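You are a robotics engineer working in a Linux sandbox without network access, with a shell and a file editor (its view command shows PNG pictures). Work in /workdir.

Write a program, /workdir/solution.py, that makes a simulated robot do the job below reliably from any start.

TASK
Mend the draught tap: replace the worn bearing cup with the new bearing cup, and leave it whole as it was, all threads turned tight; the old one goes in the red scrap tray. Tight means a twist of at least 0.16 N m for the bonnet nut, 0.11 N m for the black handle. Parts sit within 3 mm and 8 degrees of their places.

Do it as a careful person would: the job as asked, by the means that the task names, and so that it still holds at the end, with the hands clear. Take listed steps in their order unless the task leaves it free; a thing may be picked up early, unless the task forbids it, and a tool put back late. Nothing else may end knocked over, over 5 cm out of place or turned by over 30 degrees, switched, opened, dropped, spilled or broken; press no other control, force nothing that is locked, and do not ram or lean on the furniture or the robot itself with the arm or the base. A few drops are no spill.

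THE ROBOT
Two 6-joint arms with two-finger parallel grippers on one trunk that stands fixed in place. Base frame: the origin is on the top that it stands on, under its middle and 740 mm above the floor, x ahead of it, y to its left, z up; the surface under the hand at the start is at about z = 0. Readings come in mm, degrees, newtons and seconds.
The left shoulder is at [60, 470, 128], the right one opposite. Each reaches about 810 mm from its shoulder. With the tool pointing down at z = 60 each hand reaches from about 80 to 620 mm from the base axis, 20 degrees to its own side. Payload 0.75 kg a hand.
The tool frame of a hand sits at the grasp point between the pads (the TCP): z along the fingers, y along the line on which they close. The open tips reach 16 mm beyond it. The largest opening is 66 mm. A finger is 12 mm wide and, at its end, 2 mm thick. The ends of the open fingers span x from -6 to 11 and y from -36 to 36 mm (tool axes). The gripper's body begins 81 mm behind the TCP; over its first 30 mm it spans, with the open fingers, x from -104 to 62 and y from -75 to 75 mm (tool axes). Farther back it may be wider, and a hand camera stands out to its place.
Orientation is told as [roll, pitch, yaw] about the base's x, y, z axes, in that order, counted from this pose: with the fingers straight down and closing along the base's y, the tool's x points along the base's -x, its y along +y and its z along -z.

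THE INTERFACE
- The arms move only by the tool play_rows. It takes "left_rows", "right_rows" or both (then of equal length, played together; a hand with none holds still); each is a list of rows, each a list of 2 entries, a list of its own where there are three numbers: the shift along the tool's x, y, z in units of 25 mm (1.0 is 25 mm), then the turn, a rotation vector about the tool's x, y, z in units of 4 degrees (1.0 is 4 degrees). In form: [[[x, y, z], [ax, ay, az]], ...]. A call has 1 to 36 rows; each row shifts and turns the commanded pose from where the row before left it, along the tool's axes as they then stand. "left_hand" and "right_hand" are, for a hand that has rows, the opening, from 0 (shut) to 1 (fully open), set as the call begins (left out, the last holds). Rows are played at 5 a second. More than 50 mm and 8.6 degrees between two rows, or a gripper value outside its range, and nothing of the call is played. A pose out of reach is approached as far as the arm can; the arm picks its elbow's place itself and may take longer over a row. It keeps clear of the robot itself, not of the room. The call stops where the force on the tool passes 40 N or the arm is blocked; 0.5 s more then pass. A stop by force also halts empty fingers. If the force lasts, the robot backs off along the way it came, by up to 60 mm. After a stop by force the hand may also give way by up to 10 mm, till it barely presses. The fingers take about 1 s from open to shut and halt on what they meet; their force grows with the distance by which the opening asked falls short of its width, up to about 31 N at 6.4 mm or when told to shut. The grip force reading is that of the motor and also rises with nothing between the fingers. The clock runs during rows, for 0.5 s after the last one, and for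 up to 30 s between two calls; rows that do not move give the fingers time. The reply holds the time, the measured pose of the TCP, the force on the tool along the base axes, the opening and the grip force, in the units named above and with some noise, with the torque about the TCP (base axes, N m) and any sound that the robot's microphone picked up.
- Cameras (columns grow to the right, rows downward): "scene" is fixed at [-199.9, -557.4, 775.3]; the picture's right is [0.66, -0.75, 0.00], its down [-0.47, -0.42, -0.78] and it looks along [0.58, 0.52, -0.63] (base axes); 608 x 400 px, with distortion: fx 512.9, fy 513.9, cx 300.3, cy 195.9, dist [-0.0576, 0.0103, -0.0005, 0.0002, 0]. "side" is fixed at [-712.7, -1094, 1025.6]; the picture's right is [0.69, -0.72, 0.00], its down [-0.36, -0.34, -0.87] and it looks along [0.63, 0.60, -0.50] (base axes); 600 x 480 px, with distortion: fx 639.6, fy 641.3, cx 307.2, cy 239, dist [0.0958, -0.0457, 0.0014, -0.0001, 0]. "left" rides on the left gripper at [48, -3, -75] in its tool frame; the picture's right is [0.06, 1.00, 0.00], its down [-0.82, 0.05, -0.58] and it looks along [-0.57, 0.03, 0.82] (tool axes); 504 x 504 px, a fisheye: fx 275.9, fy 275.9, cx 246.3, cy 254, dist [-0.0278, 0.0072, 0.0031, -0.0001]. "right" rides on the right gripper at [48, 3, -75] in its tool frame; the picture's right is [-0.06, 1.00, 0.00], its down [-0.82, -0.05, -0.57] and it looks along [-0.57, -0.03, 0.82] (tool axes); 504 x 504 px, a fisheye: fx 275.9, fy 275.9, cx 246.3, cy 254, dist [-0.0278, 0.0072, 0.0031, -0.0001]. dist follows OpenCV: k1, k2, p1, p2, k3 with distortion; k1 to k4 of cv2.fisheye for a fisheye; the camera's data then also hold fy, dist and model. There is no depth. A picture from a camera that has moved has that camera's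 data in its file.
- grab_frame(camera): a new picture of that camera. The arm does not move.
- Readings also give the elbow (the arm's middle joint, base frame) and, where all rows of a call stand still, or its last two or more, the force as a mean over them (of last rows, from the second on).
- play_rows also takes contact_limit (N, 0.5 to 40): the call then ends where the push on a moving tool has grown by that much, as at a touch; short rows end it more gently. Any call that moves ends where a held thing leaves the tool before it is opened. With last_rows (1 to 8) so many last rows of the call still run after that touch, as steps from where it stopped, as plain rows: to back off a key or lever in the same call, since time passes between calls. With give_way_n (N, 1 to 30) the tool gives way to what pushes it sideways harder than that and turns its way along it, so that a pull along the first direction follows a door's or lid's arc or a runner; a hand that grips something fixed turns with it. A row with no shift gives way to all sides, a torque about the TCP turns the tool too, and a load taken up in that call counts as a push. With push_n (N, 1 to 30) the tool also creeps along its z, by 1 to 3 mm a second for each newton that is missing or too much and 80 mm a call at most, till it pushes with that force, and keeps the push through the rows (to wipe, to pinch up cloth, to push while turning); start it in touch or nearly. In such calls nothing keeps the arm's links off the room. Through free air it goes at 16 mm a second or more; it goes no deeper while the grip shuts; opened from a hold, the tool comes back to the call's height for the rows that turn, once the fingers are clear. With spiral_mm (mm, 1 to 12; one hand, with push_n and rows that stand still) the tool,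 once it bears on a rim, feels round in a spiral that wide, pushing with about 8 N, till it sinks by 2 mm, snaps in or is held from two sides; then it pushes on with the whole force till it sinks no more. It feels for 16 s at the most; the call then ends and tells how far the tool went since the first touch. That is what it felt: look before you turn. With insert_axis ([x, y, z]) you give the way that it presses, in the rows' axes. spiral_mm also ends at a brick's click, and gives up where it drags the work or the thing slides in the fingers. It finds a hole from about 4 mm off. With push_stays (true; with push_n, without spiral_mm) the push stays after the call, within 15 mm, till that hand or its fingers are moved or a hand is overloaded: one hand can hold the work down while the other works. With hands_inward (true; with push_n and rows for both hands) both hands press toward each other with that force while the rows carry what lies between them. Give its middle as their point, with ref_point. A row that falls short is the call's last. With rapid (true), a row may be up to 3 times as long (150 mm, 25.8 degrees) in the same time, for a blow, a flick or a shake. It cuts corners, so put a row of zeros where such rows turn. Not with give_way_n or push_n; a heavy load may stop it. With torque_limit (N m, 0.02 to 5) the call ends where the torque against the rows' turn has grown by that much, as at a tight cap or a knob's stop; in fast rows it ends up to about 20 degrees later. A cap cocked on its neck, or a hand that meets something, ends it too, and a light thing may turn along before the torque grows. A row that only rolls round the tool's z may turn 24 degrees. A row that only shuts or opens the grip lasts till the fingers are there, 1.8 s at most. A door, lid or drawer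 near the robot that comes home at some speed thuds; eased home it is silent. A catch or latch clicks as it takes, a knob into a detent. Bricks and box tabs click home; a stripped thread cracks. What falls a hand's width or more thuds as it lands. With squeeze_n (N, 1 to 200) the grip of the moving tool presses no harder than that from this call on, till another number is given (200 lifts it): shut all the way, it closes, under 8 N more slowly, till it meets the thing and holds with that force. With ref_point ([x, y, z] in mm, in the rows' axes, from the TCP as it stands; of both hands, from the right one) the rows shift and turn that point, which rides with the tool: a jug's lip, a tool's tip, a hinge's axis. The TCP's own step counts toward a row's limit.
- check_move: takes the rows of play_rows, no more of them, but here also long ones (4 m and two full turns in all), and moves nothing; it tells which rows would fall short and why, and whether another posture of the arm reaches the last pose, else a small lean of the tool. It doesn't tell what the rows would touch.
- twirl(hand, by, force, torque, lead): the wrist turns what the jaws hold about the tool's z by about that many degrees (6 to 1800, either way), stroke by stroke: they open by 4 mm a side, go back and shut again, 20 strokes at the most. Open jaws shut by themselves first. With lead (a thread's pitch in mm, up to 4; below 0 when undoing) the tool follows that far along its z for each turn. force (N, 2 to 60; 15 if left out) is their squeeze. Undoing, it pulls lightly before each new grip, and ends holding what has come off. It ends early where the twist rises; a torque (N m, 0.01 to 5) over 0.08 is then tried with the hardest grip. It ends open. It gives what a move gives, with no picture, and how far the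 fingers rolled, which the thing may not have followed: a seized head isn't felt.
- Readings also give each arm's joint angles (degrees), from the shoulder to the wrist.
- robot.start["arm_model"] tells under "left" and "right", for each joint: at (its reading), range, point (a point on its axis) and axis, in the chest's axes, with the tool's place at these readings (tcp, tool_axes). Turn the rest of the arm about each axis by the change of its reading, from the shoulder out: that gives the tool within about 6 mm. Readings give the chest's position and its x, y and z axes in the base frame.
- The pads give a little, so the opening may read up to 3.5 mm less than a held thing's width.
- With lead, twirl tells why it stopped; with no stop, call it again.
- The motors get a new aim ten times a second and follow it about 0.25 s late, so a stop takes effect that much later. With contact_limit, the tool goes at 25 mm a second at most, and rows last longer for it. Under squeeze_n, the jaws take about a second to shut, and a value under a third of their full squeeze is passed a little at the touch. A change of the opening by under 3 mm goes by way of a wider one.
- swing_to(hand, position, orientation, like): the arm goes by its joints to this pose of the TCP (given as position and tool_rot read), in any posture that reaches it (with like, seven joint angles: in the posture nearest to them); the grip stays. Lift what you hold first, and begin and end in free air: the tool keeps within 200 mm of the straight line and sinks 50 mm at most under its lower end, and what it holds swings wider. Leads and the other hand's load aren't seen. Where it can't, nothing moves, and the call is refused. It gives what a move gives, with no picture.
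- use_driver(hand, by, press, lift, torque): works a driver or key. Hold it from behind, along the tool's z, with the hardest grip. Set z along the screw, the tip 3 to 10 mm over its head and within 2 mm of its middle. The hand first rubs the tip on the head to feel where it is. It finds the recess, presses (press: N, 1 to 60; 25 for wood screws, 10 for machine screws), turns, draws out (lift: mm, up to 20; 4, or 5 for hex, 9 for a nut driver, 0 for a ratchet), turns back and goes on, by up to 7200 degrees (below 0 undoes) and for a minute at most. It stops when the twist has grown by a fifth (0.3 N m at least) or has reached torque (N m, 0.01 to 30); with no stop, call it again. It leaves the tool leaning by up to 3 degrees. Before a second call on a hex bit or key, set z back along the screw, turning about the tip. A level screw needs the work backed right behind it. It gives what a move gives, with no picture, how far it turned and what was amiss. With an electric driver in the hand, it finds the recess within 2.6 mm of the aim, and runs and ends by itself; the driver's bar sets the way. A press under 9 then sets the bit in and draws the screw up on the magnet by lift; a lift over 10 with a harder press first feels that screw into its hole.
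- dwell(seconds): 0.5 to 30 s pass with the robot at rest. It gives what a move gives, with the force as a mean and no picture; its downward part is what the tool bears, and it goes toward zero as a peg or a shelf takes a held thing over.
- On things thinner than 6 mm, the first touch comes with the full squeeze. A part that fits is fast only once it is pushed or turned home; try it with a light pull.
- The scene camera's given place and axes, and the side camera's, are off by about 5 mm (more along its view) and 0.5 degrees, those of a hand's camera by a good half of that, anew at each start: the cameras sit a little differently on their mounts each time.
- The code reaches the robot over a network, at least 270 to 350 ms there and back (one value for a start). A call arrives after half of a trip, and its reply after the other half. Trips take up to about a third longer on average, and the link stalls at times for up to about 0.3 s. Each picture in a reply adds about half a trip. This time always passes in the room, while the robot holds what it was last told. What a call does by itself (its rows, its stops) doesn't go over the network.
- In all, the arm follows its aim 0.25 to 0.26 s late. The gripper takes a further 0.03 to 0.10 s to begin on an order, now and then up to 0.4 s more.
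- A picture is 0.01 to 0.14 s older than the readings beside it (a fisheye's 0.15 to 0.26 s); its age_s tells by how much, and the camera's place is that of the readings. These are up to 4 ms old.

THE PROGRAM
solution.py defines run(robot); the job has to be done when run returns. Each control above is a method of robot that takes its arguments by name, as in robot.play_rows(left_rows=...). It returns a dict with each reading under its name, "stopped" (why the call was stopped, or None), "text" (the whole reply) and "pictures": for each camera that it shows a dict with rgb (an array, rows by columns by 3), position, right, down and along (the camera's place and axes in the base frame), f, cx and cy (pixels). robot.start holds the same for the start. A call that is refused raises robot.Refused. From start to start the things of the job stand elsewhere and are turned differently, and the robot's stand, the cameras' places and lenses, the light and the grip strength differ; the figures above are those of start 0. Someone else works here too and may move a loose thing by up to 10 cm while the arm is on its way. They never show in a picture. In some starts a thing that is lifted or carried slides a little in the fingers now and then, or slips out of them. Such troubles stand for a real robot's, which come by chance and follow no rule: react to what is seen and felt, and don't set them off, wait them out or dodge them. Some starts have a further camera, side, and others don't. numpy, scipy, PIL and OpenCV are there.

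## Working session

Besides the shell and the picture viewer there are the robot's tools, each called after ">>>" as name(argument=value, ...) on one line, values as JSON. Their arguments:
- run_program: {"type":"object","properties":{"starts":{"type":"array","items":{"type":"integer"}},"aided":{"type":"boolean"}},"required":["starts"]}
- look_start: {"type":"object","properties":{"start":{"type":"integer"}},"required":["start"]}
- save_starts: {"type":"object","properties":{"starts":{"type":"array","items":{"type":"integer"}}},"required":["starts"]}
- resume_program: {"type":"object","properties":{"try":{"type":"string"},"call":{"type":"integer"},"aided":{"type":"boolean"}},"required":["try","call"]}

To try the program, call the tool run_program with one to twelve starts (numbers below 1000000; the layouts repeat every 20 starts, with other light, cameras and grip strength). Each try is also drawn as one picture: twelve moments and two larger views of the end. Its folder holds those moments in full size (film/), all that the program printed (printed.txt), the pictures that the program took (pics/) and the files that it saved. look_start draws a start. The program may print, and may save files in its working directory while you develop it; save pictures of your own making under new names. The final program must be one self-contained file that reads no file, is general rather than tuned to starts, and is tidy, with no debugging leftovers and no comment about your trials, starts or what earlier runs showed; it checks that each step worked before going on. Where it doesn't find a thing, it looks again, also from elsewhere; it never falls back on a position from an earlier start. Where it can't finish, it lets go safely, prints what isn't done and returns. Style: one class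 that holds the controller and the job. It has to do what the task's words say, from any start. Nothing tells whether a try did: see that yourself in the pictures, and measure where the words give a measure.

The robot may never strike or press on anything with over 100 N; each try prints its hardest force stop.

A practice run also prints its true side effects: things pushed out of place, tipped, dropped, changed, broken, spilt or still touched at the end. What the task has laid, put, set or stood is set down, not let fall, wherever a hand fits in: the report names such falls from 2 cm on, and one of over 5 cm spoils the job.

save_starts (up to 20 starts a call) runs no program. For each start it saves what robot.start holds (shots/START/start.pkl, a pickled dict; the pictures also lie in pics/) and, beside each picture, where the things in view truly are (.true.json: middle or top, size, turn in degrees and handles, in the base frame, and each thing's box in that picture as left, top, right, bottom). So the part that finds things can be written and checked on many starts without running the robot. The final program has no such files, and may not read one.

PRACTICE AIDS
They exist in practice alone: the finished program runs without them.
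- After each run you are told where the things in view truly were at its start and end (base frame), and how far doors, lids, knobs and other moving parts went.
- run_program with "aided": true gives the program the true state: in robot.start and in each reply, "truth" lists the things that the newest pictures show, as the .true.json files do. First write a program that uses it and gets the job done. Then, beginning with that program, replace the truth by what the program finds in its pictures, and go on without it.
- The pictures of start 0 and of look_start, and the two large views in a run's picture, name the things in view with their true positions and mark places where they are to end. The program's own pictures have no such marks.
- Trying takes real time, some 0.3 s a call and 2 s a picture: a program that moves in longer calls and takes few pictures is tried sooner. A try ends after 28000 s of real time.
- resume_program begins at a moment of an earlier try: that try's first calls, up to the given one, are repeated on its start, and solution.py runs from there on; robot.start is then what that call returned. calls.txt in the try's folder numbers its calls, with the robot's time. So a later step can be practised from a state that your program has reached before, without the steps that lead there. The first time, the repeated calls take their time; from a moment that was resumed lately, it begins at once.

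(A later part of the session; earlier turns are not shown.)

```bash
cd /workdir; for s in 161 167 168; do echo "=== $s"; grep -nE "DROPPING|Trying|sightings|lies|stand_up|turn_over|Giving|recover" runs/041_start$s/log.txt | cut -c1-230 | head -40; done
```

```text
=== 161
5:(45, 1.6) (47, 2.4) (51, 0.6) (47, 0.3) (43, 0.6) (44, 0.2)     sightings new bearing cup 12 [ 112. -146.    0.] [-27.  78.   0.] [-108.   80.    0.] true (array([ 112., -148.,    9.]), 0)
15:DROPPING ('black handle', 'strip') at [-122.8  195.   195.4]
17:Trying again: the black handle left the fingers.
18:recover [60 t=138] black handle
22:    sightings black handle 1 [-157.  182.    0.] [-71.3  36.7   0. ] [-181.  190.    0.] true (array([-168.,  178.,   12.]), 88)
23:  stand_up [64 t=144] black handle [-157.  182.    0.]
25:    sightings black handle 3 [-171.2  180.4    0. ] [-64.  40.   0.] [-24.7  97.3   0. ] true (array([-168.,  178.,   12.]), 88)
26:    lies black handle near [-171.2  180.4    0. ] -> (array([-168.7,  179.1,   11.2]), array([-1. , -0.3,  0. ])) true (array([-168.,  178.,   12.]), 88, -67.0)
27:  turn_over [70 t=156] left black handle [-168.7  179.1   11.2] [-1.  -0.3  0. ]
33:    sightings black handle 3 [-195.4  169.7    0. ] [-227.   167.2    0. ] [-97.7  38.7   0. ] true (array([-206.,  177.,   38.]), 0)
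34:    lies black handle near [-195.4  169.7    0. ] -> (array([-205.4,  178.7,   37.5]), array([0., 0., 1.])) true (array([-206.,  177.,   38.]), 0, 109.0)
94:DROPPING ('friction washer', 'strip') at [ 64.1 235.1 164.7]
96:Trying again: the friction washer left the fingers.
97:recover [200 t=456] friction washer
101:    sightings friction washer 1 true (array([ 64., 233.,  24.]), 0)
102:    sightings friction washer 7 [ -24. -224.    0.] [  45.3 -224.7    0. ] true (array([ 64., 233.,  24.]), 0)
103:  stand_up [218 t=488] friction washer [ -24. -224.    0.]
105:    sightings friction washer 1 true (array([ 64., 233.,  24.]), 0)
106:    lies friction washer near [ -24. -224.    0.] -> None true (array([ 64., 233.,  24.]), 0, -19.0)
107:  stand_up [220 t=494] friction washer [  45.3 -224.7    0. ]
110:    sightings friction washer 3 [  51. -238.    0.] true (array([ 64., 233.,  24.]), 0)
111:    lies friction washer near [  51. -238.    0.] -> (array([  50.9, -247.2,   11. ]), array([1. , 0.2, 0. ])) true (array([ 64., 233.,  24.]), 0, -19.0)
112:  turn_over [239 t=532] right friction washer [  50.9 -247.2   11. ] [1.  0.2 0. ]
114:Trying again: the fingers did not close on the friction washer.
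115:recover [246 t=552] friction washer
119:    sightings friction washer 1 true (array([ 64., 233.,  24.]), 0)
120:    sightings friction washer 7 [  36. -244.    0.] true (array([ 64., 233.,  24.]), 0)
121:  stand_up [265 t=588] friction washer [  36. -244.    0.]
123:    sightings friction washer 3 true (array([ 64., 233.,  24.]), 0)
124:    lies friction washer near [  36. -244.    0.] -> None true (array([ 64., 233.,  24.]), 0, -19.0)
125:    sightings friction washer 7 [   1. -251.    0.] [  85.  -325.3    0. ] [ -45.3 -315.3    0. ] true (array([ 64., 233.,  24.]), 0)
126:  stand_up [286 t=635] friction washer [   1. -251.    0.]
128:    sightings friction washer 3 [   4.9 -257.7    0. ] true (array([ 64., 233.,  24.]), 0)
129:    lies friction washer near [   4.9 -257.7    0. ] -> (array([  12.7, -262.2,   11. ]), array([0.6, 0.8, 0. ])) true (array([ 64., 233.,  24.]), 0, -19.0)
130:  turn_over [292 t=649] right friction washer [  12.7 -262.2   11. ] [0.6 0.8 0. ]
133:Trying again: the right arm was stopped: stopped in row 3 (right hand): the force on the tool passed its limit at 42 N (the readings are from after the stop); the commanded pose is now the measured one.
134:recover [296 t=664] friction washer
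138:    sightings friction washer 1 true (array([ 64., 233.,  24.]), 0)
139:    sightings friction washer 7 true (array([ 64., 233.,  24.]), 0)
140:    sightings friction washer 7 [  17.  -249.5    0. ] [ -30. -315.    0.] [ 101.3 -323.7    0. ] true (array([ 64., 233.,  24.]), 0)
=== 167
5:(46, 2.9) (45, 2.2) (55, 0.5) (50, 0.3) (39, 0.7) (43, 0.2)     sightings new bearing cup 12 [-108.7 -202.7    0. ] [-84.  32.   0.] [-24.  83.   0.] true (array([-110., -202.,    9.]), 0)
46:DROPPING ('bonnet nut', 'strip') at [-179.    68.2  181. ]
48:Trying again: the bonnet nut left the fingers.
49:recover [124 t=282] bonnet nut
53:    sightings bonnet nut 1 [-91.  108.7   0. ] [-180.   69.    0.] [-115.3 -185.     0. ] true (array([-178.,   67.,   16.]), 0)
54:  stand_up [128 t=286] bonnet nut [-91.  108.7   0. ]
56:    sightings bonnet nut 3 [-121.   89.    0.] [-177.1   68.6    0. ] [-106.5 -174.     0. ] true (array([-178.,   67.,   16.]), 0)
57:    lies bonnet nut near [-121.   89.    0.] -> None true (array([-178.,   67.,   16.]), 0, -40.0)
58:    lies bonnet nut near [-91.  108.7   0. ] -> None true (array([-178.,   67.,   16.]), 0, -40.0)
59:    sightings bonnet nut 7 [-176.2   68.     0. ] [-111.  -186.3    0. ] [-116.   81.    0.] true (array([-178.,   67.,   16.]), 0)
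60:  stand_up [148 t=338] bonnet nut [-176.2   68.     0. ]
62:    sightings bonnet nut 3 [-179.2   68.4    0. ] [-116. -178.    0.] [-80.3 100.7   0. ] true (array([-178.,   67.,   16.]), 0)
63:    lies bonnet nut near [-179.2   68.4    0. ] -> (array([-178.2,   67.4,   15. ]), array([0., 0., 1.])) true (array([-178.,   67.,   16.]), 0, -40.0)
85:DROPPING ('friction washer', 'strip') at [-10.4  11.6 184.2]
86:Trying again: the friction washer left the fingers.
87:recover [190 t=442] friction washer
91:    sightings friction washer 1 true (array([-248.,  484.,   11.]), 90)
92:    sightings friction washer 7 true (array([-248.,  484.,   11.]), 90)
94:(46, 1.1) (50, 1.7) (52, 0.9) (45, 0.2) (49, 0.8) (41, 0.2)     sightings friction washer 7 [ -58. -205.    0.] [  18.  -222.4    0. ] true (array([-248.,  484.,   11.]), 90)
95:  stand_up [235 t=531] friction washer [ -58. -205.    0.]
97:    sightings friction washer 3 [  22. -220.    0.] [ -60. -204.    0.] true (array([-248.,  484.,   11.]), 90)
98:    lies friction washer near [ -60. -204.    0.] -> (array([ -56.9, -194.4,   11. ]), array([-1. ,  0.2,  0. ])) true (array([-248.,  484.,   11.]), 90, -77.0)
99:  turn_over [241 t=548] right friction washer [ -56.9 -194.4   11. ] [-1.   0.2  0. ]
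102:Trying again: the right arm was stopped: stopped in row 4 (right hand): the force on the tool passed its limit at 45 N (the readings are from after the stop); the commanded pose is now the measured one.
103:recover [246 t=567] friction washer
107:    sightings friction washer 1 true (array([-248.,  484.,   11.]), 90)
108:    sightings friction washer 7 [-30. -78.   0.] [  52. -101.    0.] true (array([-248.,  484.,   11.]), 90)
109:  stand_up [265 t=608] friction washer [-30. -78.   0.]
111:    sightings friction washer 3 [  50. -100.    0.] [-30.8 -83.6   0. ] true (array([-248.,  484.,   11.]), 90)
112:    lies friction washer near [-30.8 -83.6   0. ] -> (array([-32.9, -93.4,  11. ]), array([-1. ,  0.3,  0. ])) true (array([-248.,  484.,   11.]), 90, -77.0)
113:  turn_over [271 t=627] left friction washer [-32.9 -93.4  11. ] [-1.   0.3  0. ]
116:Trying again: the left arm was stopped: stopped in row 2 (left hand): the force on the tool passed its limit at 42 N (the readings are from after the stop); the commanded pose is now the measured one.
117:recover [281 t=663] friction washer
121:    sightings friction washer 1 true (array([-248.,  484.,   11.]), 90)
122:    sightings friction washer 7 [  50. -119.    0.] true (array([-248.,  484.,   11.]), 90)
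123:  stand_up [299 t=700] friction washer [  50. -119.    0.]
125:    sightings friction washer 1 true (array([-248.,  484.,   11.]), 90)
126:    lies friction washer near [  50. -119.    0.] -> (array([  41.7, -113.1,   11. ]), array([0.4, 0.9, 0. ])) true (array([-248.,  484.,   11.]), 90, -77.0)
127:  turn_over [302 t=714] right friction washer [  41.7 -113.1   11. ] [0.4 0.9 0. ]
130:Trying again: the right arm was stopped: stopped in row 2 (right hand): the force on the tool passed its limit at 40 N (the readings are from after the stop); the commanded pose is now the measured one.
=== 168
5:(44, 2.4) (43, 2.7) (56, 3.0) (48, 0.3) (41, 0.6) (43, 0.2)     sightings new bearing cup 12 [  69.4 -106.     0. ] [-163. -454.    0.] [-103.3  -91.3    0. ] true (array([  69., -105.,    9.]), 0)
58:DROPPING ('friction washer', 'strip') at [ -0.7   0.9 179.6]
59:Trying again: the friction washer left the fingers.
60:recover [149 t=338] friction washer
65:    sightings friction washer 1 true (array([  0.,   2., 149.]), 35)
66:    sightings friction washer 7 [  40.  -225.5    0. ] true (array([  0.,   2., 149.]), 35)
67:  stand_up [176 t=388] friction washer [  40.  -225.5    0. ]
70:    sightings friction washer 3 [  50. -236.    0.] [ -30. -236.    0.] true (array([  0.,   2., 149.]), 35)
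71:    lies friction washer near [  50. -236.    0.] -> (array([  50.1, -246.2,   11. ]), array([1. , 0.2, 0. ])) true (array([  0.,   2., 149.]), 35, -100.0)
72:  turn_over [195 t=426] right friction washer [  50.1 -246.2   11. ] [1.  0.2 0. ]
74:Trying again: the fingers did not close on the friction washer.
75:recover [209 t=467] friction washer
79:    sightings friction washer 1 true (array([  0.,   2., 149.]), 35)
80:    sightings friction washer 7 [  39.3 -224.7    0. ] [ -30. -217.    0.] true (array([  0.,   2., 149.]), 35)
81:  stand_up [228 t=508] friction washer [  39.3 -224.7    0. ]
83:    sightings friction washer 3 [  41.3 -237.     0. ] [ -38. -228.    0.] true (array([  0.,   2., 149.]), 35)
84:    lies friction washer near [  41.3 -237.     0. ] -> (array([  42.4, -246.9,   11. ]), array([1. , 0.1, 0. ])) true (array([  0.,   2., 149.]), 35, -100.0)
85:  turn_over [235 t=529] right friction washer [  42.4 -246.9   11. ] [1.  0.1 0. ]
87:Trying again: the fingers did not close on the friction washer.
88:recover [241 t=544] friction washer
92:    sightings friction washer 1 true (array([  0.,   2., 149.]), 35)
93:    sightings friction washer 7 [   2. -236.    0.] [ -66.7 -215.3    0. ] true (array([  0.,   2., 149.]), 35)
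94:  stand_up [260 t=582] friction washer [   2. -236.    0.]
96:    sightings friction washer 3 [   4. -242.    0.] true (array([  0.,   2., 149.]), 35)
97:    lies friction washer near [   4. -242.    0.] -> (array([  -6.4, -240.7,   11. ]), array([0.4, 0.9, 0. ])) true (array([  0.,   2., 149.]), 35, -100.0)
98:  turn_over [267 t=607] right friction washer [  -6.4 -240.7   11. ] [0.4 0.9 0. ]
101:Trying again: the right arm was stopped: stopped in row 3 (right hand): the force on the tool passed its limit at 44 N (the readings are from after the stop); the commanded pose is now the measured one.
102:recover [271 t=622] friction washer
106:    sightings friction washer 1 true (array([  0.,   2., 149.]), 35)
107:    sightings friction washer 7 [  -2. -232.    0.] [ -69. -216.    0.] true (array([  0.,   2., 149.]), 35)
108:  stand_up [290 t=662] friction washer [  -2. -232.    0.]
110:    sightings friction washer 3 [  -2. -242.    0.] true (array([  0.,   2., 149.]), 35)
111:    lies friction washer near [  -2. -242.    0.] -> (array([ -12.1, -240.8,   11. ]), array([0.3, 1. , 0. ])) true (array([  0.,   2., 149.]), 35, -100.0)
112:  turn_over [297 t=687] right friction washer [ -12.1 -240.8   11. ] [0.3 1.  0. ]
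114:Trying again: the fingers did not close on the friction washer.
115:recover [312 t=727] friction washer
119:    sightings friction washer 1 true (array([  0.,   2., 149.]), 35)
120:    sightings friction washer 7 [  -7. -244.    0.] [ -82. -242.    0.] true (array([  0.,   2., 149.]), 35)
121:  stand_up [331 t=772] friction washer [  -7. -244.    0.]
123:    sightings friction washer 1 true (array([  0.,   2., 149.]), 35)
```

```bash
cd /workdir; for d in runs/0[23]*; do [ -f $d/log.txt ] || continue; if ! grep -q DROP $d/log.txt && grep -q "left the fingers" $d/log.txt; then echo "== $d $(grep -c 'Giving' $d/log.txt)"; grep -B4 -A8 -m1 "left the fingers" $d/log.txt | grep -E "^    at|left the fing|sightings" | cut -c1-210; fi; done; grep -l "left the fingers" runs/035*/printed.txt; ls -d runs/0[23]* | wc -l; grep -l DROP runs/0[23]*/log.txt | wc -l
```

```text
== runs/020_start0 0
Trying again: the worn bearing cup left the fingers.
== runs/021_start5 0
Trying again: the bonnet nut left the fingers.
== runs/022_start1 0
    at [-28.6  -6.4 114.3] open 0.0 ff 25.4 F [-0.5, 0.2, 0.1] T [-0.07, 0.01, 0.05] {'name': 'bonnet nut', 'centre': [245.0, 20.0, 113.0], 'size': [34.0, 34.0, 31.0], 'yaw': -43.0, 'tilt': 0, 'foot_top_z': [98
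Trying again: the bonnet nut left the fingers.
== runs/022_start11 0
    at [  0.1   1.2 129.2] open 33.1 ff 32.9 F [2.5, -5.2, 5.4] T [0.23, 0.09, 0.04] {'name': 'bonnet nut', 'centre': [345.0, 20.0, 113.0], 'size': [34.0, 34.0, 31.0], 'yaw': -45.0, 'tilt': 0, 'foot_top_z': [98
    at [-23.   -0.4 129.7] open 0.1 ff 24.0 F [2.7, -5.3, 4.6] T [-0.01, 0.06, 0.08] {'name': 'bonnet nut', 'centre': [345.0, 20.0, 113.0], 'size': [34.0, 34.0, 31.0], 'yaw': -43.0, 'tilt': 0, 'foot_top_z': [98
Trying again: the bonnet nut left the fingers.
== runs/023_start12 0
Trying again: the brass collar left the fingers.
== runs/024_start13 1
    at [-52.9   7.  262.7] open 0.0 ff 25.9 F [-4.0, 6.5, -3.4] T [0.07, -0.01, 0.05] {'name': 'brass collar', 'centre': [116.0, 88.0, 12.0], 'size': [20.0, 20.0, 12.0], 'yaw': -170.0, 'tilt': 90, 'foot_top_z':
Trying again: the brass collar left the fingers.
== runs/026_start20 0
    at [-23.8 -18.7 119.6] open 0.0 ff 25.7 F [1.9, -2.9, 2.1] T [0.02, 0.06, 0.09] {'name': 'bonnet nut', 'centre': [345.0, 70.0, 113.0], 'size': [34.0, 34.0, 31.0], 'yaw': 102.0, 'tilt': 0, 'foot_top_z': [98.
Trying again: the bonnet nut left the fingers.
== runs/026_start30 0
    at [-25.1 -19.5 121.4] open 0.0 ff 22.5 F [-0.7, -1.0, 0.7] T [0.08, 0.07, 0.04] {'name': 'bonnet nut', 'centre': [345.0, 70.0, 113.0], 'size': [34.0, 34.0, 31.0], 'yaw': 77.0, 'tilt': 0, 'foot_top_z': [98.
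Trying again: the bonnet nut left the fingers.
== runs/026_start38 0
    at [-126.3  110.4   88.3] open 22.5 ff 32.2 F [-0.5, 1.1, 0.6] T [-0.02, -0.05, 0.05] {'name': 'black handle', 'centre': [219.0, 180.0, 38.0], 'size': [26.0, 26.0, 75.0], 'yaw': -48.0, 'tilt': 2, 'foot_top_
Trying again: the black handle left the fingers.
== runs/027_start27 0
    raise Mishap(f"the {part.name} left the fingers")
<run_path>.Mishap: the new bearing cup left the fingers
== runs/029_start51 0
Trying again: the brass collar left the fingers.
    sightings brass collar 1 [-135.   167.5    0. ] [-73. 158.   0.] true (array([-131.,  164.,   11.]), 90)
    sightings brass collar 3 [-132.7  166.7    0. ] [-75. 158.   0.] true (array([-131.,  164.,   11.]), 90)
== runs/029_start52 0
    at [-12.2 -59.9 206.3] open 0.3 ff 19.3 F [2.9, 5.1, 2.2] T [-0.07, 0.01, 0.11] {'name': 'new bearing cup', 'centre': [248.0, -123.0, 9.0], 'size': [18.0, 18.0, 17.0], 'yaw': -128.0, 'tilt': 0, 'foot_top_z'
Trying again: the new bearing cup left the fingers.
    sightings new bearing cup 1 [  3. -93.   0.] [35. 78.  0.] true (array([  3., -93.,   9.]), 0)
== runs/029_start56 0
    at [-193.9  136.8   72.5] open 0.1 ff 17.4 F [-0.9, -0.7, 2.4] T [0.07, 0.0, 0.03] {'name': 'bonnet nut', 'centre': [219.0, 248.0, 16.0], 'size': [34.0, 34.0, 31.0], 'yaw': -114.0, 'tilt': 180, 'foot_top_z'
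Trying again: the bonnet nut left the fingers.
    sightings bonnet nut 1 [-132.6  178.     0. ] [-58. -20.   0.] true (array([-126.,  178.,   16.]), 180)
== runs/030_start64 0
    at [-192.8  134.4   89.5] open 0.2 ff 24.1 F [1.1, -1.7, 1.4] T [0.03, 0.01, 0.01] {'name': 'bonnet nut', 'centre': [143.0, 245.0, 16.0], 'size': [34.0, 34.0, 31.0], 'yaw': 5.0, 'tilt': 0, 'foot_top_z': [0.
Trying again: the bonnet nut left the fingers.
    sightings bonnet nut 1 [-202.4  179.8    0. ] [-58.8 -16.4   0. ] true (array([-202.,  175.,   16.]), 0)
    sightings bonnet nut 3 [-203.1  177.3    0. ] [-64.  -8.   0.] [-93.  71.   0.] true (array([-202.,  175.,   16.]), 0)
== runs/031_start79 0
    at [-128.9   28.3  131.2] open 0.0 ff 24.6 F [2.5, -4.3, 0.3] T [0.04, -0.03, -0.05] {'name': 'brass collar', 'centre': [201.0, 108.0, 6.0], 'size': [20.0, 20.0, 12.0], 'yaw': 22.0, 'tilt': 0, 'foot_top_z':
Trying again: the brass collar left the fingers.
    sightings brass collar 1 [-143.2   38.4    0. ] true (array([-144.,   38.,    6.]), 0)
== runs/032_start84 0
Trying again: the brass collar left the fingers.
== runs/036_start209 1
    at [   2.2 -146.6  105.4] open 0.2 ff 25.5 F [-1.2, -0.9, -2.3] T [0.05, 0.02, 0.07] {'name': 'brass collar', 'centre': [447.0, -25.0, 11.0], 'size': [20.0, 20.0, 12.0], 'yaw': -150.0, 'tilt': 90, 'foot_top
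Trying again: the brass collar left the fingers.
    sightings brass collar 1 [313.6  69.6   0. ] [292.  54.   0.] [ 67. 138.   0.] true (array([311.,  69.,  11.]), 90)
    sightings brass collar 3 [312.4  70.4   0. ] true (array([311.,  69.,  11.]), 90)
runs/035_start209/printed.txt
runs/035_start210/printed.txt
129
13
```

```bash
cd /workdir; for s in 171 169; do echo "=== $s"; grep -vE "^    (held|fit|stroke|grip)|^ *[-0-9: ]+$" runs/041_start$s/log.txt | awk '/DROPPING/{p=1} p' | cut -c1-200 | head -70; done
```

```text
=== 171
DROPPING ('black handle', 'strip') at [ -7.6   9.7 168. ]
  ! [57 t=127.6] {'left_hand': 0.4772727272727273} heard: thud
Trying again: the black handle left the fingers.
recover [58 t=129] black handle
strip [60 t=132] black handle
  pick_up [60 t=132] black handle
  look_over [60 t=132] left black handle [-30.4  45.2 180.4]
    sightings black handle 1 [  3.5 101.5   0. ] [57. 44.  0.] [ 94. -28.   0.] true (array([  0., 111.,  12.]), 89)
  stand_up [62 t=138] black handle [  3.5 101.5   0. ]
  examine [62 t=138] left black handle [  3.5 101.5   0. ]
    sightings black handle 3 [ -0.4 107.6   0. ] [-40.8  32.4   0. ] [34. 69.  0.] true (array([  0., 111.,  12.]), 89)
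    lies black handle near [ -0.4 107.6   0. ] -> (array([  0.2, 112.6,  11.2]), array([-0.5,  0.9,  0. ])) true (array([  0., 111.,  12.]), 89, 29.0)
  turn_over [68 t=150] left black handle [  0.2 112.6  11.2] [-0.5  0.9  0. ]
    lower n=5 [ -1.3 115.2  18.1] miss [ 0.4  0.3 -0.3 -0.8 -0.2 -0.7] droop [ 0.7 -0.   1.3] drag [-3.6  2.  -6.5] lean 0.0
  set_down [78 t=194] left [-195.  130.    0.] -180
    lower n=4 [-198.   130.    25.3] miss [ 0.3  0.  -0.1  0.5  0.5 -0. ] droop [-1.  -2.   0.4] drag [-3.3  3.2 -5.4] lean 0.5
    feel n=6 [-195.5  129.4    7.1] -> [-195.4  128.4   -1.3] F [1.2, -1.0, 5.5]
  examine [91 t=214] left black handle [-195.4  128.4   -0. ]
    sightings black handle 3 [-206.3  128.6    0. ] [-77.  32.   0.] [  12. -150.    0.] true (array([-195.,  127.,   12.]), 89)
    lies black handle near [-206.3  128.6    0. ] -> (array([-196.3,  127.6,   11.2]), array([-1.,  0.,  0.])) true (array([-195.,  127.,   12.]), 89, 89.0)
  turn_over [97 t=231] left black handle [-196.3  127.6   11.2] [-1.  0.  0.]
    lower n=5 [-203.   127.6   14.6] miss [-0.  -0.5  0.6  2.   0.4  0.7] droop [-2.7 -0.7 -1.6] drag [-0.1  3.4 -4.2] lean 40.0
  set_down [106 t=266] left [-195.  130.    0.] -180
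    lower n=4 [-194.   130.    53.4] miss [-0.2  0.1  0.3 -1.   0.  -0.5] droop [-1.5 -0.5 -0.8] drag [-0.3  3.  -4.2] lean 39.6
    feel n=6 [-193.8  130.1    7.5] -> [-194.4  130.    -1.3] F [0.4, -2.9, 4.3]
  examine [119 t=284] left black handle [-194.4  130.    -0. ]
    sightings black handle 3 [-190.3  129.1    0. ] [-75.  32.   0.] [  13. -150.    0.] true (array([-190.,  128.,   38.]), 0)
    lies black handle near [-190.3  129.1    0. ] -> (array([-190.3,  128.1,   37.5]), array([0., 0., 1.])) true (array([-190.,  128.,   38.]), 0, 102.0)
  close_in [125 t=301] black handle [-190.3  128.1    0. ] None
    find black handle near [-190.3  128.1    0. ] -> [-189.9  129.    -0. ] true [-190.  128.    0.]
    lower n=4 [-189.9  129.    50. ] miss [-0.1  0.1 -0.  -0.2  0.3 -0.2] droop [-0.9 -1.6 -0.5] drag [-0.5  3.5 -5.3] lean 0.0
    find black handle near [-189.9  129.    -0. ] -> [-189.9  129.    -1. ] true [-190.  128.    0.]
  put_aside [135 t=328] left
  set_down [137 t=331] left [-100.  110.    0.] -75
    lower n=4 [-100.4  109.5   58.4] miss [-0.4  0.1  0.2 -0.7 -1.5  0.8] droop [ 0.4 -0.9  0.2] drag [-0.5  4.2 -6.1] lean 0.5
    feel n=6 [-99.1 111.9   6.2] -> [-98.6 111.   -1.6] F [1.2, -1.0, 5.3]
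    find black handle near [-98.6 111.   -0. ] -> [-99.3 110.6   0.1] true [-99. 110.   0.]
strip [150 t=352] brass collar
  take_off [150 t=352] brass collar
    lower n=5 [  0.   -2.  142.5] miss [-0.1 -0.1  0.   0.4 -0.2  1.4] droop [0.8 1.1 2.4] drag [-0.5  4.2 -6.1] lean 0.0
  put_aside [159 t=373] left
  set_down [161 t=382] left [-145.   60.    0.] 60
    lower n=4 [-143.3   62.4   27.3] miss [ 0.4  0.4 -0.3 -1.2  0.  -0.4] droop [-0.4 -1.6  1. ] drag [-2.   3.9 -6.6] lean 2.0
    feel n=6 [-143.6   59.8    7.4] -> [-144.8   60.3   -0.4] F [0.1, 1.7, 3.9]
    find brass collar near [-144.8   60.3   -0. ] -> [-144.8   60.1   -0.1] true [-144.   61.    0.]
strip [174 t=401] bonnet nut
  take_off [174 t=401] bonnet nut
    lower n=6 [  0.   0. 117.] miss [0.1 0.1 0.  0.6 0.1 0.7] droop [1.2 1.2 3.8] drag [-2.   3.9 -6.6] lean 0.0
  put_aside [202 t=474] left
DROPPING ('bonnet nut', 'strip') at [-76.2 119.9 165.6]
Trying again: the bonnet nut left the fingers.
recover [205 t=480] bonnet nut
strip [207 t=483] bonnet nut
  pick_up [207 t=483] bonnet nut
  look_over [207 t=483] left bonnet nut [-88.4 135.  158.1]
    sightings bonnet nut 1 [-171.   116.5    0. ] [  24. -158.    0.] [-132.  202.    0.] true (array([-170.,  119.,   17.]), 90)
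  stand_up [209 t=488] bonnet nut [-171.   116.5    0. ]
  examine [209 t=488] left bonnet nut [-171.   116.5    0. ]
    sightings bonnet nut 3 [-173.1  118.4    0. ] [-181.6  194.     0. ] [-155.  198.    0.] true (array([-170.,  119.,   17.]), 90)
    lies bonnet nut near [-173.1  118.4    0. ] -> (array([-170.2,  119.7,   17. ]), array([0.7, 0.7, 0. ])) true (array([-170.,  119.,   17.]), 90, -48.0)
  turn_over [215 t=502] left bonnet nut [-170.2  119.7   17. ] [0.7 0.7 0. ]
    lower n=5 [-170.2  119.7   24.1] miss [-0.4 -0.2  0.1  1.3 -0.1  0.1] droop [-0.6 -1.1 -0.3] drag [-0.8  3.5 -5.3] lean 25.0
  set_down [225 t=541] left [-220.  190.    0.] -135
    lower n=4 [-219.1  190.9   29.2] miss [-0.2  0.1  0.1 -0.7  0.1  0.1] droop [ 0.  -0.8 -0.6] drag [-1.6  3.3 -4. ] lean 25.0
    feel n=6 [-219.3  190.     6.9] -> [-219.2  187.9   -0.5] F [-0.4, -2.3, 4.0]
  examine [238 t=560] left bonnet nut [-219.2  187.9   -0. ]
    sightings bonnet nut 3 [-220.  186.    0.] [-169.  200.    0.] [-50.8 -11.2   0. ] true (array([-219.,  186.,   17.]), 90)
    lies bonnet nut near [-220.  186.    0.] -> (array([-219.2,  188.1,   17. ]), array([-0.7, -0.7,  0. ])) true (array([-219.,  186.,   17.]), 90, 135.0)
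  turn_over [244 t=573] left bonnet nut [-219.2  188.1   17. ] [-0.7 -0.7  0. ]
    lower n=5 [-223.9  183.8   20. ] miss [-0.  -0.5  0.1  0.2  0.4  0.6] droop [-1.2 -0.2 -0.6] drag [ 1.3  3.8 -4.3] lean 40.0
=== 169
DROPPING ('worn bearing cup', 'scrap') at [   9.  -277.2  187.7]
  ! [175 t=376.2] {'right_hand': 0.4090909090909091} heard: thud
Trying again: the worn bearing cup left the fingers.
recover [176 t=378] worn bearing cup
scrap [178 t=380] worn bearing cup
  look_over [178 t=380] right worn bearing cup [  11.2 -281.8    0. ]
refit [180 t=382] new bearing cup
  pick_up [188 t=395] new bearing cup
  close_in [188 t=395] new bearing cup [ -48. -199.    0.] None
    find new bearing cup near [ -48. -199.    0.] -> [ -48.7 -199.3   -0.1] true [ -49. -198.    0.]
    lower n=5 [ -48.7 -197.3   26.4] miss [ 0.   0.1 -0.1  1.4 -0.6  0. ] droop [0.2 1.1 0.6] drag [-2.4 -4.5 -5.1] lean 0.0
    find new bearing cup near [ -48.7 -199.3   -0.1] -> [ -48.9 -199.7   -0.2] true [ -49. -198.    0.]
  thread_on [199 t=418] right [-0.3 -0.3  0. ]
DROPPING ('new bearing cup', 'refit') at [ -45.  -176.5  112.8]
  ! [201 t=422.1] {'right_hand': 0.4090909090909091} heard: thud
Trying again: the new bearing cup left the fingers.
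recover [202 t=424] new bearing cup
refit [204 t=426] new bearing cup
  pick_up [212 t=439] new bearing cup
  look_over [212 t=439] right new bearing cup [ -40.6 -128.3  133.1]
    sightings new bearing cup 1 [ -48.6 -173.     0. ] true (array([ -48., -172.,    9.]), 90)
  stand_up [214 t=443] new bearing cup [ -48.6 -173.     0. ]
  examine [214 t=443] right new bearing cup [ -48.6 -173.     0. ]
    sightings new bearing cup 3 [ -48.4 -173.4    0. ] [ -68. -250.    0.] [198.8 -95.2   0. ] true (array([ -48., -172.,    9.]), 90)
    lies new bearing cup near [ -48.4 -173.4    0. ] -> (array([ -48.4, -173.4,    9. ]), array([-0.7,  0.7,  0. ])) true (array([ -48., -172.,    9.]), 90, 41.0)
  turn_over [220 t=458] right new bearing cup [ -48.4 -173.4    9. ] [-0.7  0.7  0. ]
    lower n=5 [ -43.5 -178.9   17.6] miss [ 0.2  0.1 -0.  -0.9  0.3 -0.4] droop [ 0.3 -0.6  2.3] drag [-1.5 -2.8 -4.8] lean 25.0
  set_down [230 t=493] right [-290. -180.    0.] -180
    lower n=5 [-297.3 -180.    24.1] miss [ 0.3 -0.6 -0.5  0.5  0.3  0.8] droop [-3.6 -0.4  5. ] drag [ 3.1 -2.  -4. ] lean 25.1
    feel n=6 [-290.7 -180.3    6.1] -> [-289.6 -179.1   -0.7] F [-2.1, 0.4, 9.3]
  examine [244 t=516] right new bearing cup [-289.6 -179.1   -0. ]
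    sightings new bearing cup 3 [-289.6 -185.5    0. ] true (array([-289., -184.,    9.]), 90)
    lies new bearing cup near [-289.6 -185.5    0. ] -> (array([-289.6, -184.5,    9. ]), array([1., 0., 0.])) true (array([-289., -184.,    9.]), 90, -90.0)
  turn_over [250 t=528] right new bearing cup [-289.6 -184.5    9. ] [1. 0. 0.]
    lower n=4 [-299.  -184.5   15.4] miss [ 0.4 -0.3 -0.3 -0.3  0.7  0.5] droop [-4.5 -0.5  5.8] drag [ 3.8 -2.2 -4.2] lean 40.0
  set_down [258 t=554] right [-290. -180.    0.] -180
    lower n=4 [-285.9 -180.    25.1] miss [ 0.2  0.1  0.4 -0.3 -0.2  0.9] droop [-1.8  0.3  4.1] drag [-2.  -3.5 -3.2] lean 39.8
    feel n=6 [-289.7 -179.8    6.1] -> [-291.4 -178.9    0.2] F [-0.4, 3.5, 3.5]
  examine [271 t=574] right new bearing cup [-291.4 -178.9    0. ]
    sightings new bearing cup 3 [-291. -178.    0.] true (array([-290., -177.,    9.]), 180)
    lies new bearing cup near [-291. -178.    0.] -> (array([-291. , -178. ,    8.5]), array([0., 0., 1.])) true (array([-290., -177.,    9.]), 180, -90.0)
  close_in [277 t=587] new bearing cup [-291. -178.    0.] None
    find new bearing cup near [-291. -178.    0.] -> [-290.7 -177.7   -0.1] true [-290. -177.    0.]
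    lower n=5 [-291.7 -176.    26.4] miss [ 0.  -0.1 -0.2  2.1  0.3  0.4] droop [-3.7 -0.3  5.8] drag [ 0.7 -3.6 -4.7] lean 0.0
    find new bearing cup near [-290.7 -177.7   -0.1] -> [-290.5 -178.1   -0.4] true [-290. -177.    0.]
  thread_on [288 t=610] right [-0.2 -0.   0. ]
    lower n=6 [ -0.3   2.9 178. ] miss [ 0.1 -0.2  0.  -0.1 -0.3  1.4] droop [ 0.3 -2.3  6.3] drag [ 0.7 -3.6 -4.7] lean 2.7
    round n=0 [  0.5   0.2 140.9] -> [  0.5   0.2 140.9] F [2.4, 6.6, 0.7]
    feel n=6 [  0.6   0.7 105.9] -> [  0.3  -0.3 100.2] F [-0.1, -1.1, 2.1]
    round n=2 [  0.3  -0.3 100.2] -> [-0.  -0.4 95.1] F [0.3, -0.4, 4.5]
refit [309 t=656] friction washer
  pick_up [317 t=666] friction washer
  close_in [317 t=666] friction washer [  71.4 -117.9    0. ] None
    find friction washer near [  71.4 -117.9    0. ] -> [  71.2 -117.9    0.1] true [  71. -117.    0.]
    lower n=4 [  72.2 -116.1   17.1] miss [ 0.2  0.  -0.4 -0.6  2.3  0.4] droop [ 0.8 -1.9  7. ] drag [-2.1 -2.  -7. ] lean 0.0
    find friction washer near [  71.2 -117.9    0.1] -> [  71.  -118.5    0.3] true [  71. -117.    0.]
  thread_on [327 t=685] right [-0.1 -0.2  0. ]
    lower n=5 [ -0.3   1.  167. ] miss [-0.3 -0.1  0.   0.8 -0.6 -0.9] droop [ 1.5 -3.1  9.4] drag [-2.1 -2.  -7. ] lean 3.0
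    round n=0 [ -0.3   0.3 144.8] -> [ -0.3   0.3 144.8] F [1.0, 2.7, 2.4]
    feel n=7 [  0.4   0.3 124.3] -> [  0.8  -1.  112.8] F [-3.1, -4.6, 4.3]
    round n=0 [  0.8  -1.  112.8] -> [  0.8  -1.  112.8] F [-3.1, -4.6, 4.3]
refit [346 t=720] bonnet nut
  pick_up [354 t=730] bonnet nut
  close_in [354 t=730] bonnet nut [-146.2 -150.1   -0.2] None
    find bonnet nut near [-146.2 -150.1   -0.2] -> [-146.2 -149.6   -0.2] true [-146. -149.    0.]
    lower n=5 [-146.2 -149.6   23.8] miss [ 0.  -0.1 -0.1  0.6 -0.4  0.1] droop [-1.9 -1.   6.2] drag [-1.4 -3.8 -5.6] lean 0.0
    find bonnet nut near [-146.2 -149.6   -0.2] -> [-146.1 -150.3    0.2] true [-146. -149.    0.]
  thread_on [365 t=752] right [0.1 0.1 0. ]
    lower n=5 [ -0.1   0.5 147.3] miss [-0.3  0.   0.  -0.2 -0.1 -1.1] droop [ 0.7 -4.2 11.2] drag [-1.4 -3.8 -5.6] lean 0.9
    round n=0 [  1.    0.7 118.7] -> [  1.    0.7 118.7] F [-0.1, 4.0, 1.2]
```

```bash
cd /workdir; grep -vE "^    (fit|stroke)|^ *[-0-9: ]+$" runs/041_start171/log.txt | awk '/turn_over \[244/{p=1} p' | cut -c1-260 | head -64; echo; echo ==== 169; grep -vE "^    (held|fit|stroke|grip)|^ *[-0-9: ]+$" runs/041_start169/log.txt | awk '/DROPPING \(.brass/{p=1} p' | cut -c1-220 | head -30
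```

```text
  turn_over [244 t=573] left bonnet nut [-219.2  188.1   17. ] [-0.7 -0.7  0. ]
    lower n=5 [-223.9  183.8   20. ] miss [-0.  -0.5  0.1  0.2  0.4  0.6] droop [-1.2 -0.2 -0.6] drag [ 1.3  3.8 -4.3] lean 40.0
  set_down [253 t=601] left [-220.  190.    0.] -135
    lower n=11 [-219.4  190.6   28. ] miss [ -20.5    6.2    5.9 -145.9 -370.5 -152.1] droop [ 119.8 -568.2 -216.4] drag [ -22.1 -284.9  -97.6] lean 39.8
    feel n=7 [-71.5 567.9 160.3] -> [-65.6 569.7 173.8] F [-0.7, -0.4, 0.8]
Trying again: something is in the way of the bonnet nut.
recover [271 t=633] bonnet nut
  put_aside [274 t=645] left
  ! [275 t=647.3] {} stopped in row 6 (left hand): the force on the tool passed its limit at 40 N (the readings are from after the stop); the commanded pose is now the measured one
    at [-297.9  272.1   22.7] open 32.9 ff 32.8 F [0.2, 4.3, 0.0] T [-0.1, -0.01, -0.05] {'name': 'bonnet nut', 'centre': [49.0, 295.0, 20.0], 'size': [34.0, 34.0, 31.0], 'yaw': 110.0, 'tilt': 113, 'foot_top_z': [-7.0, 47.0]}
Trying again: the left arm was stopped: stopped in row 6 (left hand): the force on the tool passed its limit at 40 N (the readings are from after the stop); the commanded pose is now the measured one.
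recover [275 t=647] bonnet nut
  put_aside [276 t=654] left
  ! [277 t=655.5] {} the left forearm leant on something, up to 39 N hardest press of base, trunk or arm so far: 39 N stopped in row 3 (left hand): the force on the tool passed its limit at 74 N (the readings are from after the stop); the commanded pose is now
    at [-137.5  -39.4   71.2] open 32.9 ff 33.4 F [-1.7, 5.2, 1.5] T [0.02, -0.05, 1.51] {'name': 'bonnet nut', 'centre': [208.0, -27.0, 71.0], 'size': [34.0, 34.0, 31.0], 'yaw': -137.0, 'tilt': 20, 'foot_top_z': [49.0, 94.0]}
Trying again: the left arm was stopped: stopped in row 3 (left hand): the force on the tool passed its limit at 74 N (the readings are from after the stop); the commanded pose is now the measured one.
recover [277 t=656] bonnet nut
  ! [278 t=656.9] {} the left forearm leant on something, up to 26 N hardest press of base, trunk or arm so far: 39 N stopped in row 3 (left hand): the force on the tool passed its limit at 40 N (the readings are from after the stop); the commanded pose is now
    at [-138.7  -42.7   77.9] open 32.9 ff 32.8 F [1.4, -0.7, -0.8] T [0.1, -0.39, 0.46] {'name': 'bonnet nut', 'centre': [206.0, -30.0, 78.0], 'size': [34.0, 34.0, 31.0], 'yaw': -136.0, 'tilt': 22, 'foot_top_z': [55.0, 101.0]}
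Trying again: the left arm was stopped: stopped in row 3 (left hand): the force on the tool passed its limit at 40 N (the readings are from after the stop); the commanded pose is now the measured one.
recover [278 t=657] bonnet nut
  ! [279 t=658.3] {} hardest press of base, trunk or arm so far: 39 N stopped in row 3 (left hand): the force on the tool passed its limit at 42 N (the readings are from after the stop); the commanded pose is now the measured one
    at [-139.5  -42.1   83.1] open 32.9 ff 32.7 F [-3.8, 7.1, 2.6] T [0.34, -0.49, 1.18] {'name': 'bonnet nut', 'centre': [205.0, -30.0, 84.0], 'size': [34.0, 34.0, 31.0], 'yaw': -137.0, 'tilt': 23, 'foot_top_z': [62.0, 106.0]}
Trying again: the left arm was stopped: stopped in row 3 (left hand): the force on the tool passed its limit at 42 N (the readings are from after the stop); the commanded pose is now the measured one.
recover [279 t=658] bonnet nut
  ! [280 t=659.4] {} hardest press of base, trunk or arm so far: 39 N
  put_aside [280 t=659] left
  ! [281 t=660.9] {} hardest press of base, trunk or arm so far: 39 N
  ! [282 t=662.9] {} hardest press of base, trunk or arm so far: 39 N stopped in row 6 (left hand): the force on the tool passed its limit at 44 N (the readings are from after the stop); the commanded pose is now the measured one
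    at [-130.4  -22.6   95.2] open 32.9 ff 32.9 F [0.3, -1.1, -1.3] T [-0.03, 0.16, -0.02] {'name': 'bonnet nut', 'centre': [213.0, -9.0, 96.0], 'size': [34.0, 34.0, 31.0], 'yaw': -147.0, 'tilt': 20, 'foot_top_z': [74.0, 118.0]}
Trying again: the left arm was stopped: stopped in row 6 (left hand): the force on the tool passed its limit at 44 N (the readings are from after the stop); the commanded pose is now the measured one.
Traceback (most recent call last):
  File "solution.py", line 1846, in run
    try: s.mend()
         ~~~~~~^^
  File "solution.py", line 1663, in mend
    self.attempt(*self.steps[0])
    ~~~~~~~~~~~~^^^^^^^^^^^^^^^^
  File "solution.py", line 1654, in attempt
    raise Unfinished(trouble)
<run_path>.Unfinished: the left arm was stopped: stopped in row 6 (left hand): the force on the tool passed its limit at 44 N (the readings are from after the stop); the commanded pose is now the measured one

give_up [282 t=663] the left arm was stopped: stopped in row 6 (left hand): the force on the tool passed its limit at 44 N (the readings are from after the stop); the commanded pose is now the measured one
Giving up: the left arm was stopped: stopped in row 6 (left hand): the force on the tool passed its limit at 44 N (the readings are from after the stop); the commanded pose is now the measured one.
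Not done: strip the bonnet nut, strip the friction washer, scrap the worn bearing cup, refit the new bearing cup, refit the friction washer, refit the bonnet nut, refit the brass collar, refit the black handle, straighten the black handle
  ! [283 t=664.3] {} hardest press of base, trunk or arm so far: 39 N stopped in row 3 (left hand): the force on the tool passed its limit at 44 N (the readings are from after the stop); the commanded pose is now the measured one
    at [-131.1  -21.5   96.9] open 32.9 ff 32.5 F [-1.6, 2.7, 1.2] T [0.29, -0.34, 0.97] {'name': 'bonnet nut', 'centre': [213.0, -9.0, 98.0], 'size': [34.0, 34.0, 31.0], 'yaw': -147.0, 'tilt': 24, 'foot_top_z': [76.0, 120.0]}
The hands may not be clear: the left arm was stopped: stopped in row 3 (left hand): the force on the tool passed its limit at 44 N (the readings are from after the stop); the commanded pose is now the measured one.
end 283 664.3 cpu 63

==== 169
DROPPING ('brass collar', 'refit') at [-66.7  -0.4 176.9]
  ! [440 t=909.1] {'right_hand': 0.44393939393939397} heard: thud
Trying again: the brass collar left the fingers.
recover [441 t=911] brass collar
refit [443 t=913] brass collar
  pick_up [451 t=926] brass collar
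  look_over [451 t=926] right brass collar [-66.    1.2 172.2]
    sightings brass collar 1 [-68. -12.   0.] true (array([-68., -11.,   6.]), 0)
  stand_up [453 t=929] brass collar [-68. -12.   0.]
  examine [453 t=929] right brass collar [-68. -12.   0.]
    sightings brass collar 3 [-68. -12.   0.] [-70. 139.   0.] [ 59. 143.   0.] true (array([-68., -11.,   6.]), 0)
    lies brass collar near [-68. -12.   0.] -> (array([-68., -11.,   6.]), array([0., 0., 1.])) true (array([-68., -11.,   6.]), 0, -88.0)
  close_in [459 t=946] brass collar [-68. -11.   0.] None
    find brass collar near [-68. -11.   0.] -> [-68.3 -11.4   0.2] true [-68. -11.   0.]
  ! [467 t=968.5] {} stopped in row 3 (right hand): the force on the tool passed its limit at 42 N (the readings are from after the stop); the commanded pose is now the measured one
    at [-59.9  -1.3  36.8] open 47.6 ff 0.0 F [-0.8, -2.5, 3.3] T [0.04, -0.31, -0.07] None
Trying again: the right arm was stopped: stopped in row 3 (right hand): the force on the tool passed its limit at 42 N (the readings are from after the stop); the commanded pose is now the measured one.
recover [467 t=968] brass collar
refit [469 t=972] brass collar
  pick_up [477 t=987] brass collar
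  look_over [477 t=987] right brass collar [-68.3 -11.4   0.2]
    sightings brass collar 1 [-68. -11.   0.] [ 64. 144.   0.] true (array([-68., -11.,   6.]), 0)
  stand_up [479 t=989] brass collar [-68. -11.   0.]
  examine [479 t=989] right brass collar [-68. -11.   0.]
    sightings brass collar 3 [-68. -12.   0.] [-70. 141.   0.] [ 58. 142.   0.] true (array([-68., -11.,   6.]), 0)
    lies brass collar near [-68. -12.   0.] -> (array([-68., -11.,   6.]), array([0., 0., 1.])) true (array([-68., -11.,   6.]), 0, -88.0)
  close_in [485 t=1007] brass collar [-68. -11.   0.] None
    find brass collar near [-68. -11.   0.] -> [-67.4 -11.4   0.1] true [-68. -11.   0.]
  ! [493 t=1039.3] {} stopped in row 8 (right hand): the force on the tool passed its limit at 41 N (the readings are from after the stop); the commanded pose is now the measured one
    at [-70.5 -10.   41. ] open 47.5 ff 0.1 F [-3.5, -5.5, 6.2] T [0.81, -0.86, -0.5] None
```

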